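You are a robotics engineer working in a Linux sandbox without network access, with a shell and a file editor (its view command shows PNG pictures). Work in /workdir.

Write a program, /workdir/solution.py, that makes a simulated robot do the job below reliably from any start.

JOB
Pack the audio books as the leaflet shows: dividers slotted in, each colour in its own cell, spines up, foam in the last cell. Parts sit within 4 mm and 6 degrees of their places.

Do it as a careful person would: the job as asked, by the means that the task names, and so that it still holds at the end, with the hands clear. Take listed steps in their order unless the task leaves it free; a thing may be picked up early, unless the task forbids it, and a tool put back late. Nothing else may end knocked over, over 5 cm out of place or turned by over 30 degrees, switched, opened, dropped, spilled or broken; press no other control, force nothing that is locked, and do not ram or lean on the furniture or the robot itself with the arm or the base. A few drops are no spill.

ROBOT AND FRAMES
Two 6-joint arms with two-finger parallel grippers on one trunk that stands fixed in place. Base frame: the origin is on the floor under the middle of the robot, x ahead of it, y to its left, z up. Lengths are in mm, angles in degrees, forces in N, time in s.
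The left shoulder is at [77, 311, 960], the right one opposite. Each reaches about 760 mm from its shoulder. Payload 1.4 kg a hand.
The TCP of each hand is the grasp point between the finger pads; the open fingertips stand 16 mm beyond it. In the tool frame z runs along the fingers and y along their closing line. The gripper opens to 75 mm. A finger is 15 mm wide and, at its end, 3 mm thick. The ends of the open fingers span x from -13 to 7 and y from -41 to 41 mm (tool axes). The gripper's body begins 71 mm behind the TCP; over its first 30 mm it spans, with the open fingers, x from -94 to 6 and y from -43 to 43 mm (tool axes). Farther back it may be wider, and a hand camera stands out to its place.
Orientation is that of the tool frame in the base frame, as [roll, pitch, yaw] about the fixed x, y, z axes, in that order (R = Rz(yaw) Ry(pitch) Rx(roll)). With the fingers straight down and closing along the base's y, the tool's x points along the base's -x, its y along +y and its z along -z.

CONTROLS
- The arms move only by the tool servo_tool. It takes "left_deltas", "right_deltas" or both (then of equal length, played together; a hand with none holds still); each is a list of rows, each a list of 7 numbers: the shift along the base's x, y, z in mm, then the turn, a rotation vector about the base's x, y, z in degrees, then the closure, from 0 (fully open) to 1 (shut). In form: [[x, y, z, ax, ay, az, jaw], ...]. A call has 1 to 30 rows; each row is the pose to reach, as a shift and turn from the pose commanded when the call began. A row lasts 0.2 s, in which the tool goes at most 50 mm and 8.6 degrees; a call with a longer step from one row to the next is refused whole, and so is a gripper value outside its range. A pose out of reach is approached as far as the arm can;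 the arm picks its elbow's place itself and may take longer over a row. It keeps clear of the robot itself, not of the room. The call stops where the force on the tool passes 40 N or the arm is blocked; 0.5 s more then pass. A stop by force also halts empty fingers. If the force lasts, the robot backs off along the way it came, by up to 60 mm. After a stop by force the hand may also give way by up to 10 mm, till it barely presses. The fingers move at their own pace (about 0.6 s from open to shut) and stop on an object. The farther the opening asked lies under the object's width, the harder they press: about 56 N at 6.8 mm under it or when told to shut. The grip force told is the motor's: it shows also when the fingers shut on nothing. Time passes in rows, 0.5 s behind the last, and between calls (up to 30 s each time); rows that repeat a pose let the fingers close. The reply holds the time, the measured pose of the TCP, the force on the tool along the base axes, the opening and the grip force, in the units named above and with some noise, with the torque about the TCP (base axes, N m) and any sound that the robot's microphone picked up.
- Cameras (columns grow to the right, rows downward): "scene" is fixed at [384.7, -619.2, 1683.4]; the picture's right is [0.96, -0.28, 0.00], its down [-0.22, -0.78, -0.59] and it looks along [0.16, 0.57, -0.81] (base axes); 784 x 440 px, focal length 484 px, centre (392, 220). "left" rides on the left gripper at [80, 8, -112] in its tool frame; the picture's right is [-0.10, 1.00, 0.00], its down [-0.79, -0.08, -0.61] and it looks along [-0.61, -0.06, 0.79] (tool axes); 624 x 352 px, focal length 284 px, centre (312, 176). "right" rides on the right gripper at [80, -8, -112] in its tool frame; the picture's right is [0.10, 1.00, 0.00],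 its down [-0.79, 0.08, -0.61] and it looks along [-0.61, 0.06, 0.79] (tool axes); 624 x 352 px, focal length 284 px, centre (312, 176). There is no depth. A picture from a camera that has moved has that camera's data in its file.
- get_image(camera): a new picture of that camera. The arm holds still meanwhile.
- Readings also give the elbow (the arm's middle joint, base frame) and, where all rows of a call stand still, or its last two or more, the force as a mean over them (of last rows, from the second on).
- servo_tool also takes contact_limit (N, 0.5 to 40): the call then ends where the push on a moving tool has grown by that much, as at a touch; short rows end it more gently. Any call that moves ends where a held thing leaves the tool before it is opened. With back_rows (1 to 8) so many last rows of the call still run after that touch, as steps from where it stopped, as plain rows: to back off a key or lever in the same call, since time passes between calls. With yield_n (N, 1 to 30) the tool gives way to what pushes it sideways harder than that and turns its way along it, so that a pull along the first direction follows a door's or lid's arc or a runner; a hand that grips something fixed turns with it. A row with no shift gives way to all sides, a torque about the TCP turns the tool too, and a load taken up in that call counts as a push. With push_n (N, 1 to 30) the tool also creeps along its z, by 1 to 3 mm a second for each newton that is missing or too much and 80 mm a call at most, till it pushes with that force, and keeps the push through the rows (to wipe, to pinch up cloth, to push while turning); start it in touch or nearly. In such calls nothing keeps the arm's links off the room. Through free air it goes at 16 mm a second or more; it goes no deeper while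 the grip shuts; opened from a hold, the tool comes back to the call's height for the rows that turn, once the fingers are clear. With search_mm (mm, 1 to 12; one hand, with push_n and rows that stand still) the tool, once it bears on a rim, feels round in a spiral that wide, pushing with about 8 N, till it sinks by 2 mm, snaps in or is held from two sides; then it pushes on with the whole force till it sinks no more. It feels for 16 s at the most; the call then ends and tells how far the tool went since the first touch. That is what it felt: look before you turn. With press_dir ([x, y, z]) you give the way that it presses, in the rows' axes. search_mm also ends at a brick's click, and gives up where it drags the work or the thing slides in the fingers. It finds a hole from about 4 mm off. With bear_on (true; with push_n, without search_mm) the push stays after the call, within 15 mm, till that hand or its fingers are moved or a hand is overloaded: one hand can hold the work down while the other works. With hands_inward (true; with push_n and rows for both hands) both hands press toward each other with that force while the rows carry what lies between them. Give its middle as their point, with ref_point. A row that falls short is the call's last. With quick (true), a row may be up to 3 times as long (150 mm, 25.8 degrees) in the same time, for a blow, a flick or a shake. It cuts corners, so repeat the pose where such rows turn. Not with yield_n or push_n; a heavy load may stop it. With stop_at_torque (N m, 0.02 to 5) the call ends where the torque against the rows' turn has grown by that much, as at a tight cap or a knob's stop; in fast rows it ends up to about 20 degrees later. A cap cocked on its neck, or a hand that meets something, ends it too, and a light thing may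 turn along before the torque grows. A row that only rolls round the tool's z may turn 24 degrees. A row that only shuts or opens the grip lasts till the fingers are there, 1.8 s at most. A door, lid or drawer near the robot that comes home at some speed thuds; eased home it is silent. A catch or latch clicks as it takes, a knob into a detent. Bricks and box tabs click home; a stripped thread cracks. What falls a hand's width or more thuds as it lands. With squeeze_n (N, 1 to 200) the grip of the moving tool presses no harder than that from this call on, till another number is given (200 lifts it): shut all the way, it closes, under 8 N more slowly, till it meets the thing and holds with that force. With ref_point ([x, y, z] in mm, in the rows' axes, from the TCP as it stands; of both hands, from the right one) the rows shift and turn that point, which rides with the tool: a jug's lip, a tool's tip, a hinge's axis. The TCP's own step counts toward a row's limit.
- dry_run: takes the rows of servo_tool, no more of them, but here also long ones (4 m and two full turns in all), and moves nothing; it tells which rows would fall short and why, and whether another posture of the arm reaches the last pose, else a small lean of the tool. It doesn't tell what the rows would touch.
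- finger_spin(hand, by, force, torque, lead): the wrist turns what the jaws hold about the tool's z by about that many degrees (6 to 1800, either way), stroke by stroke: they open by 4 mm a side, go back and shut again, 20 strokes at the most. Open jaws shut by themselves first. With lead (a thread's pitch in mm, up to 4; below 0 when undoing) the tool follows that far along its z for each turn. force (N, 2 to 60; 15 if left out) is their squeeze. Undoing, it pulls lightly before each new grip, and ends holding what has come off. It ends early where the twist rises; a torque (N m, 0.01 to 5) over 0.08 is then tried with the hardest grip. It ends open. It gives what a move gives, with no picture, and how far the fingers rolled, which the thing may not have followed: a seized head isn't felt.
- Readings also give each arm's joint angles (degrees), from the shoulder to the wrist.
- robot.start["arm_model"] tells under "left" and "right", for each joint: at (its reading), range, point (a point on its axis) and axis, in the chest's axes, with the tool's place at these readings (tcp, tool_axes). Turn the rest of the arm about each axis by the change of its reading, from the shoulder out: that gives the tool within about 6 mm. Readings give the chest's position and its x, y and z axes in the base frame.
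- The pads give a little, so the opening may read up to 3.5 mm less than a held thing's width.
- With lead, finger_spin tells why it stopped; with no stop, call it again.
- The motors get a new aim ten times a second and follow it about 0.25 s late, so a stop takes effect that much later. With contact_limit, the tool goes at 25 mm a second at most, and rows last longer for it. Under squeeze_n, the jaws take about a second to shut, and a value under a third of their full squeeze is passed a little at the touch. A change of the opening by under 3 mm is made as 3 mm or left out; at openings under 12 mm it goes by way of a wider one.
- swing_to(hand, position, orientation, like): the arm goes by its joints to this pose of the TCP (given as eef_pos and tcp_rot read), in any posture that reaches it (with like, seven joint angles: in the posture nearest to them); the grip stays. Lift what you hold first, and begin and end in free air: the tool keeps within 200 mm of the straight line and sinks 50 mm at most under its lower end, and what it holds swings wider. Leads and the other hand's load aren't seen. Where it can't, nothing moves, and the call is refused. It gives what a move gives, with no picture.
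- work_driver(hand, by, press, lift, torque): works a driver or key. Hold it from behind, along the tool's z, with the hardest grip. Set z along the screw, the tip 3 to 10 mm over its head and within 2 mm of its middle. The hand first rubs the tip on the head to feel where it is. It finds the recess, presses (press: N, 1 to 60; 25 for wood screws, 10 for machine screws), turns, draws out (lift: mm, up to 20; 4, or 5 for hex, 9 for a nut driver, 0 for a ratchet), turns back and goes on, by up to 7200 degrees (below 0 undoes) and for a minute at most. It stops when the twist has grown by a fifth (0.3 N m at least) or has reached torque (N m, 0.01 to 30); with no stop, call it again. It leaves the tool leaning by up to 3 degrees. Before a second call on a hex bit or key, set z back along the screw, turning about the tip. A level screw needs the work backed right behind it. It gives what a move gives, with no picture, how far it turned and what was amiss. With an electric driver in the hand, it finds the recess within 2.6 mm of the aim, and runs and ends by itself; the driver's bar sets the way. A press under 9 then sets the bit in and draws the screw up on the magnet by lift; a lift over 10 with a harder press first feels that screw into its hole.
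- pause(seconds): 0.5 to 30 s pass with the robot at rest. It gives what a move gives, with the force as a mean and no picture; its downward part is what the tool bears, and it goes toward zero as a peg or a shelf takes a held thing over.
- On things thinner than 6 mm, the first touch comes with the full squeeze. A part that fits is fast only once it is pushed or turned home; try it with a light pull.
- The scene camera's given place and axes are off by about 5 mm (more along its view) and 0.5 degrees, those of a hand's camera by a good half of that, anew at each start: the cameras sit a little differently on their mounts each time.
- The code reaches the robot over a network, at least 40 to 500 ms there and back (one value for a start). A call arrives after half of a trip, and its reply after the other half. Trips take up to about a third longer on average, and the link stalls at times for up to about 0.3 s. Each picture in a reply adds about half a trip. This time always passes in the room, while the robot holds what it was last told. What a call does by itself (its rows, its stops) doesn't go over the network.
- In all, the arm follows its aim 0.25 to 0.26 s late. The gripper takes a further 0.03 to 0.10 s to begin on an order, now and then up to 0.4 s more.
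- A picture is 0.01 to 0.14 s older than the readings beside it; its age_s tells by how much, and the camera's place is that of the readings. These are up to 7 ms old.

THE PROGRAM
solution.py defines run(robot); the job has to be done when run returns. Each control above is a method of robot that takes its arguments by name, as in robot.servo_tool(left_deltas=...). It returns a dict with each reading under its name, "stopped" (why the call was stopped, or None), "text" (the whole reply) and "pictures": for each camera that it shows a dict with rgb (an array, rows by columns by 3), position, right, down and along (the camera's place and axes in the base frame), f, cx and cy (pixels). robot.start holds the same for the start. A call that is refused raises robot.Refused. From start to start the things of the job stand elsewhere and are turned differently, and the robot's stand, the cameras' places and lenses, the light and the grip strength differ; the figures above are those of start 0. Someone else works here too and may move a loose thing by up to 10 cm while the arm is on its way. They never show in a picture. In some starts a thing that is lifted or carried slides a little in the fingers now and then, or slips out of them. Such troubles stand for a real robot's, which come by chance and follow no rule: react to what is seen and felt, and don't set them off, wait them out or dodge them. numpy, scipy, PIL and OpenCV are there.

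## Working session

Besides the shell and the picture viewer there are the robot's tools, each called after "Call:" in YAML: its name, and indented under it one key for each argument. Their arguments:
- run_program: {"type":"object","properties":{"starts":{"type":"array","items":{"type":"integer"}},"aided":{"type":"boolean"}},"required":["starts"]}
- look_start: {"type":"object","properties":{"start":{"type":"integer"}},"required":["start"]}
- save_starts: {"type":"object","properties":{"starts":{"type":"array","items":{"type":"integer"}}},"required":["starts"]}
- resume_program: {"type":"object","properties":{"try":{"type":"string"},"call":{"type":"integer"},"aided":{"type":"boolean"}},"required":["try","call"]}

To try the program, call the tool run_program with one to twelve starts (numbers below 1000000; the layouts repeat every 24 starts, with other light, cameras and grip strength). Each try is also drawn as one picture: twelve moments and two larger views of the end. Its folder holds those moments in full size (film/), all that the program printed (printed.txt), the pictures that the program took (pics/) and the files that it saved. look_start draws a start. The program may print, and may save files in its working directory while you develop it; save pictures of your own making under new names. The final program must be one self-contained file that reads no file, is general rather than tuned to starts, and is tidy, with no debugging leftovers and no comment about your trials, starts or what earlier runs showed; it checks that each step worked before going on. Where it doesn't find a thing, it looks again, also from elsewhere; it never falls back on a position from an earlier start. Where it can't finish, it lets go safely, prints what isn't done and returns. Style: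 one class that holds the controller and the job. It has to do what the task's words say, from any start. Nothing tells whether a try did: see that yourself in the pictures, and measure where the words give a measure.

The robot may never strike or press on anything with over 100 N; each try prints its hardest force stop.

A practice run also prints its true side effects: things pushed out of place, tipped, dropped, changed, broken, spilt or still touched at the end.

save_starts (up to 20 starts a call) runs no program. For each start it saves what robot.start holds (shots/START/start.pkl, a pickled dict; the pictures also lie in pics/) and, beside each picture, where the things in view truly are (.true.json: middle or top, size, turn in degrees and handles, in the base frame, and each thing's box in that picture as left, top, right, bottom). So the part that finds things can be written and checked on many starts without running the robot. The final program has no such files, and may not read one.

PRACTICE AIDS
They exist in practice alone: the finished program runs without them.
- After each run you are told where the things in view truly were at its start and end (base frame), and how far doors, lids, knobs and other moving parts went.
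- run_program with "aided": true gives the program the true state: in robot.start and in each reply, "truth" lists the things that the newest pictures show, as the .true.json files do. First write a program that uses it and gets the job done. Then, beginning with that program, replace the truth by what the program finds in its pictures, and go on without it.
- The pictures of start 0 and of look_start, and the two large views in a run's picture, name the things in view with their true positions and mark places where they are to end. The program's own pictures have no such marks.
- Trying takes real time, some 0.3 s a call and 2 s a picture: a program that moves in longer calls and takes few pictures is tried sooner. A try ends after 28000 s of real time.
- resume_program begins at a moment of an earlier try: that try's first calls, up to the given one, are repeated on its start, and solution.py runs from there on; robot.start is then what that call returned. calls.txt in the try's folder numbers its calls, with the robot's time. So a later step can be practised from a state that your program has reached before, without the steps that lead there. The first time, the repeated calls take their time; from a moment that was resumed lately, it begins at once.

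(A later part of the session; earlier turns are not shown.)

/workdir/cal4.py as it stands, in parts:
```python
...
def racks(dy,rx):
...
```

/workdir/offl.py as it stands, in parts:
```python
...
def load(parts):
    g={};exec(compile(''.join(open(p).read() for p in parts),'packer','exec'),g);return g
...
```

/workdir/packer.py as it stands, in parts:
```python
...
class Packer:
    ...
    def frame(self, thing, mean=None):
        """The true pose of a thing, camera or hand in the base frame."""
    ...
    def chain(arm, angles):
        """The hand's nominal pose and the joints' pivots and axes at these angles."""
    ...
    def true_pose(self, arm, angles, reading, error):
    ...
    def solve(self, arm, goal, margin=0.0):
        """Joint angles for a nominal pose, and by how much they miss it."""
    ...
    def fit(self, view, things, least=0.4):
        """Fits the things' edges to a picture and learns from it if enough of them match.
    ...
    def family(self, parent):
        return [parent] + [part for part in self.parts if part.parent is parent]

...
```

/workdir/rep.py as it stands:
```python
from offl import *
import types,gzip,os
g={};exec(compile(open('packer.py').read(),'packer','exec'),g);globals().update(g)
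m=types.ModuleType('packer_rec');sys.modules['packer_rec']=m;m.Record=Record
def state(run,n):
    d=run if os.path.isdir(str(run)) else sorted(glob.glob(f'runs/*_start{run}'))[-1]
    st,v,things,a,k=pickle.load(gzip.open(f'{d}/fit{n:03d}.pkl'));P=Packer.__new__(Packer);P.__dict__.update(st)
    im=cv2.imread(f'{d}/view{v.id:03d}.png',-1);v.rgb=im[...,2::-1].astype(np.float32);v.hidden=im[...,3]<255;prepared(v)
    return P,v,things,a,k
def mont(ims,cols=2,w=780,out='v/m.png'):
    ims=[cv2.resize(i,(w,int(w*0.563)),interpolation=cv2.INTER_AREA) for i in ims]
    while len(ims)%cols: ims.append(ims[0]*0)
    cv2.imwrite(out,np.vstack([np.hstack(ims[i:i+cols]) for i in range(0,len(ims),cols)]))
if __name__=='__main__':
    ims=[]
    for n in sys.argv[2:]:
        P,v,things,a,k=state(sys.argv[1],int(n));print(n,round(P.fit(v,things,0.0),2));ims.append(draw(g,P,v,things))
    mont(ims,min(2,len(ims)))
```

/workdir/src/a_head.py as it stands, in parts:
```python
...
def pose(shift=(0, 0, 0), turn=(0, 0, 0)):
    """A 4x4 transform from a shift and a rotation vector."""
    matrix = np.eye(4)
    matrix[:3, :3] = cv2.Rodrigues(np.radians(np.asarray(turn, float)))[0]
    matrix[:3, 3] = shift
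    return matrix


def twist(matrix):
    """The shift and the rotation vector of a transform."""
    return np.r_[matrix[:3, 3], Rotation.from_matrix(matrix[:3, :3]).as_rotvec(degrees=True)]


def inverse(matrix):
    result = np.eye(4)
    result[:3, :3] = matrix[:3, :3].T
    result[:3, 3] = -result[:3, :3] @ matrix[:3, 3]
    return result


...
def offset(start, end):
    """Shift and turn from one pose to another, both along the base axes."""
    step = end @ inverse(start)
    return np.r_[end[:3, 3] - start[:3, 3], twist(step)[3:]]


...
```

View /workdir/v/m.png

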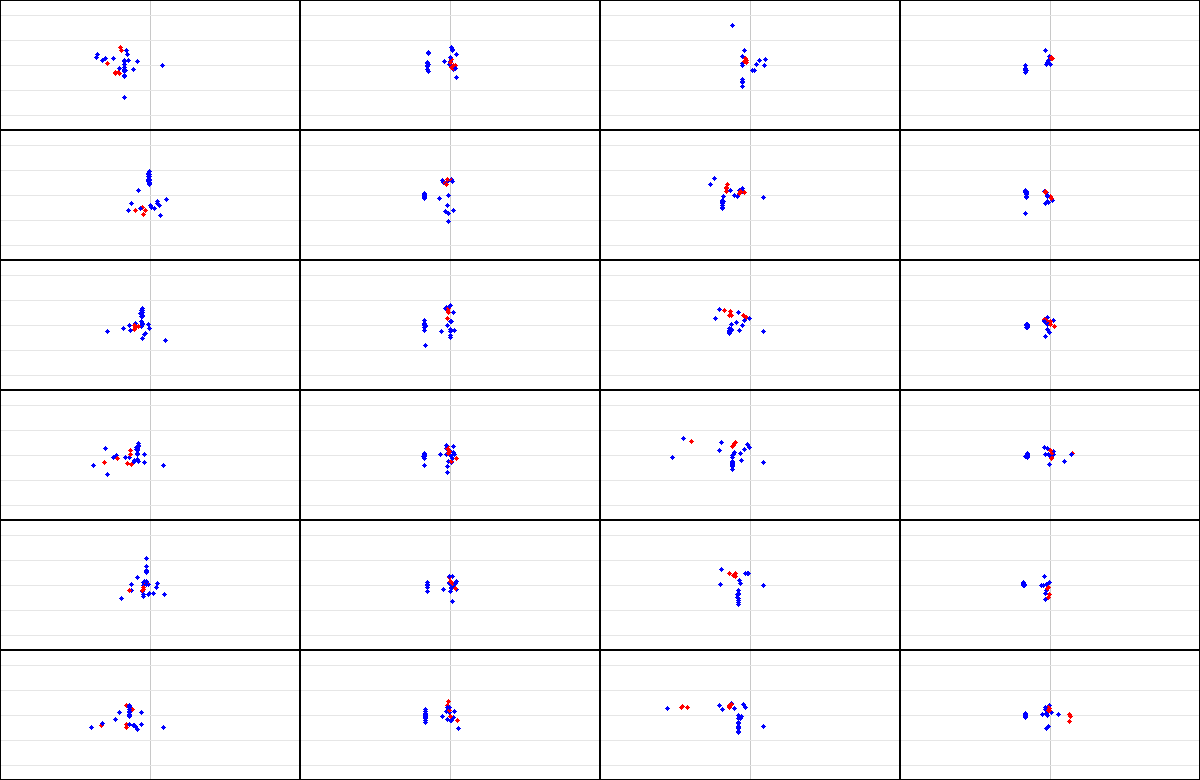

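```bash
cd /workdir; export OMP_NUM_THREADS=1 OPENBLAS_NUM_THREADS=1; cat > t8.py <<'E'
from rep import *
import re
for run in sys.argv[1:]:
  seen=set();rows=[];d=sorted(glob.glob(f'runs/*_start{run}'))[-1]
  for l in open(d+'/log.txt'):
    m=re.match(r'\s+fit (\d+) view (\d+) (left|right) (rack|box)',l)
    if not m or m[2] in seen or int(m[2])>62: continue
    seen.add(m[2]);P,v,things,a,k=state(run,int(m[1]));arm=v.camera.parent;st=arm.states[-6:]
    P.covariance[st,st]+=np.r_[[5]*3,[1.2]*3]**2
    things=[t for t in P.things if t.parent not in P.arms and t.kind!='foam']
    mm=P.fit(v,things,0)
    rows.append(dict(v=int(m[2]),side=arm.side,m=mm,held=len(P.family(arm))-1,angles=arm.angles,reading=arm.reading,command=arm.command,cam=P.frame(v.camera),kind=m[4],rack=P.frame(P.racks[arm.side<0])))
  pickle.dump(rows,open(f'v/err{run}.pkl','wb'))
E
(python3 t8.py 39 37 43 &  python3 t8.py 44 45 46; wait); cat > t9.py <<'E'
from rep import *
from scipy.optimize import least_squares
allr=[]
for run in (39,37,43,44,45,46):
  rows=pickle.load(open(f'v/err{run}.pkl','rb'));P=state(run,1)[0]
  for arm in P.arms:
    q=[r for r in rows if r['side']==arm.side and r['m']>.45];sp=np.r_[P.ARM_SPREAD[:20],[2.5]*3,[.3]*3]
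    def pred(x,r): e=x*sp;return P.true_pose(arm,r['angles'],r['reading'],np.r_[e[:20],np.zeros(6)])@arm.camera.place@pose(e[20:23],e[23:])
    def res(x): return np.array([twist(inverse(arm.camera.place@inverse(arm.camera.place))@arm.camera.place@inverse(pred(x,r))@r['cam']@inverse(arm.camera.place)) for r in q])
    s=least_squares(lambda x:np.r_[(res(x)/np.r_[[1.5]*3,[.25]*3]).ravel(),x],np.zeros(26));R=res(s.x)
    print(run,arm.name,len(q),R.std(0),np.abs(R).max(0),'x',s.x[6:15].round(1))
    for r,e in zip(q,R):
        hand,piv,ax=P.chain(arm,r['angles']);J=np.vstack([np.radians(np.cross(ax,hand[:3,3]-piv).T),ax.T])
        lag=np.linalg.solve(J,offset(r['reading'],r['command']));H=hand[:3,:3]
        if r['angles'][2]>35: allr.append(np.r_[lag,np.linalg.solve(J,np.r_[H@e[:3],H@e[3:]])])
allr=np.array(allr);print(allr.std(0));print(np.corrcoef(allr.T)[:6,6:])
E
python3 t9.py
```

```text
39 left 31 [0.94 1.24 0.72 0.23 0.15 0.17] [3.08 4.49 1.7  0.86 0.41 0.37] x [-0.8  0.7 -0.9 -0.6  0.1 -0.8 -0.6 -0.2 -0.6]
39 right 23 [1.45 1.38 1.1  0.22 0.26 0.18] [6.55 5.14 4.99 0.78 1.16 0.52] x [-0.2  0.8 -1.8 -0.6  1.  -0.4 -1.4 -0.7 -1.5]
37 left 32 [0.54 0.86 0.4  0.14 0.1  0.12] [1.27 2.3  1.42 0.37 0.27 0.34] x [-0.5  0.1 -0.2  0.4 -0.4 -0.  -0.4  0.1  0.2]
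37 right 27 [0.93 0.69 0.67 0.11 0.17 0.11] [2.45 2.47 2.01 0.32 0.71 0.38] x [-0.2  0.3 -0.2 -0.6 -0.2 -0.3 -0.7 -0.3 -0.5]
43 left 32 [0.93 1.26 0.69 0.14 0.16 0.17] [2.36 3.14 1.62 0.29 0.77 0.59] x [-0.8 -0.3 -0.3 -0.2  0.2  0.  -0.  -0.  -0.4]
43 right 28 [0.63 0.58 0.53 0.11 0.08 0.13] [1.16 1.96 1.53 0.26 0.19 0.46] x [ 0.   0.7 -0.2 -0.3 -0.2 -0.1 -0.7 -0.1 -0.4]
44 left 32 [0.96 1.08 0.64 0.12 0.17 0.14] [2.66 3.16 1.84 0.36 0.59 0.34] x [-0.6  0.5 -0.8  0.1 -0.4  0.2 -0.4 -0.2 -0.5]
44 right 28 [0.7  0.82 0.57 0.1  0.07 0.07] [1.57 1.94 1.18 0.25 0.2  0.19] x [ 0.3  0.8 -0.1 -0.1 -0.1 -0.1 -0.8 -0.2 -0.4]
45 left 30 [2.52 1.57 1.19 0.21 0.14 0.21] [7.48 3.37 2.88 0.68 0.31 0.63] x [-0.4  0.7  0.5  0.9 -0.6 -0.1 -0.6  0.1  0.5]
45 right 23 [0.51 0.66 0.8  0.16 0.1  0.13] [1.89 1.66 2.11 0.45 0.24 0.26] x [-0.2  0.2  0.   0.3 -0.1 -0.2 -0.3 -0.  -0.2]
46 left 31 [1.07 1.15 0.95 0.14 0.17 0.14] [3.19 2.84 2.5  0.31 0.47 0.44] x [-0.8  0.1 -0.8 -0.7 -0.   0.1 -0.1 -0.6 -0.7]
46 right 29 [0.77 1.06 0.43 0.14 0.06 0.16] [2.82 3.1  0.99 0.35 0.19 0.31] x [ 0.5  0.4 -0.1 -0.8 -0.6  0.4 -0.8 -0.4 -0.3]
[0.19 0.77 1.18 0.93 0.54 0.33 0.17 0.37 0.6  0.38 0.16 0.22]
[[-0.19  0.02 -0.07  0.11  0.04  0.07]
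 [-0.1  -0.09  0.03 -0.02 -0.06 -0.03]
 [-0.   -0.02  0.01 -0.02 -0.04  0.04]
 [-0.    0.03 -0.01  0.01  0.04 -0.06]
 [-0.04  0.03 -0.07  0.08 -0.11  0.02]
 [-0.05  0.02 -0.09  0.12 -0.05  0.1 ]]
```

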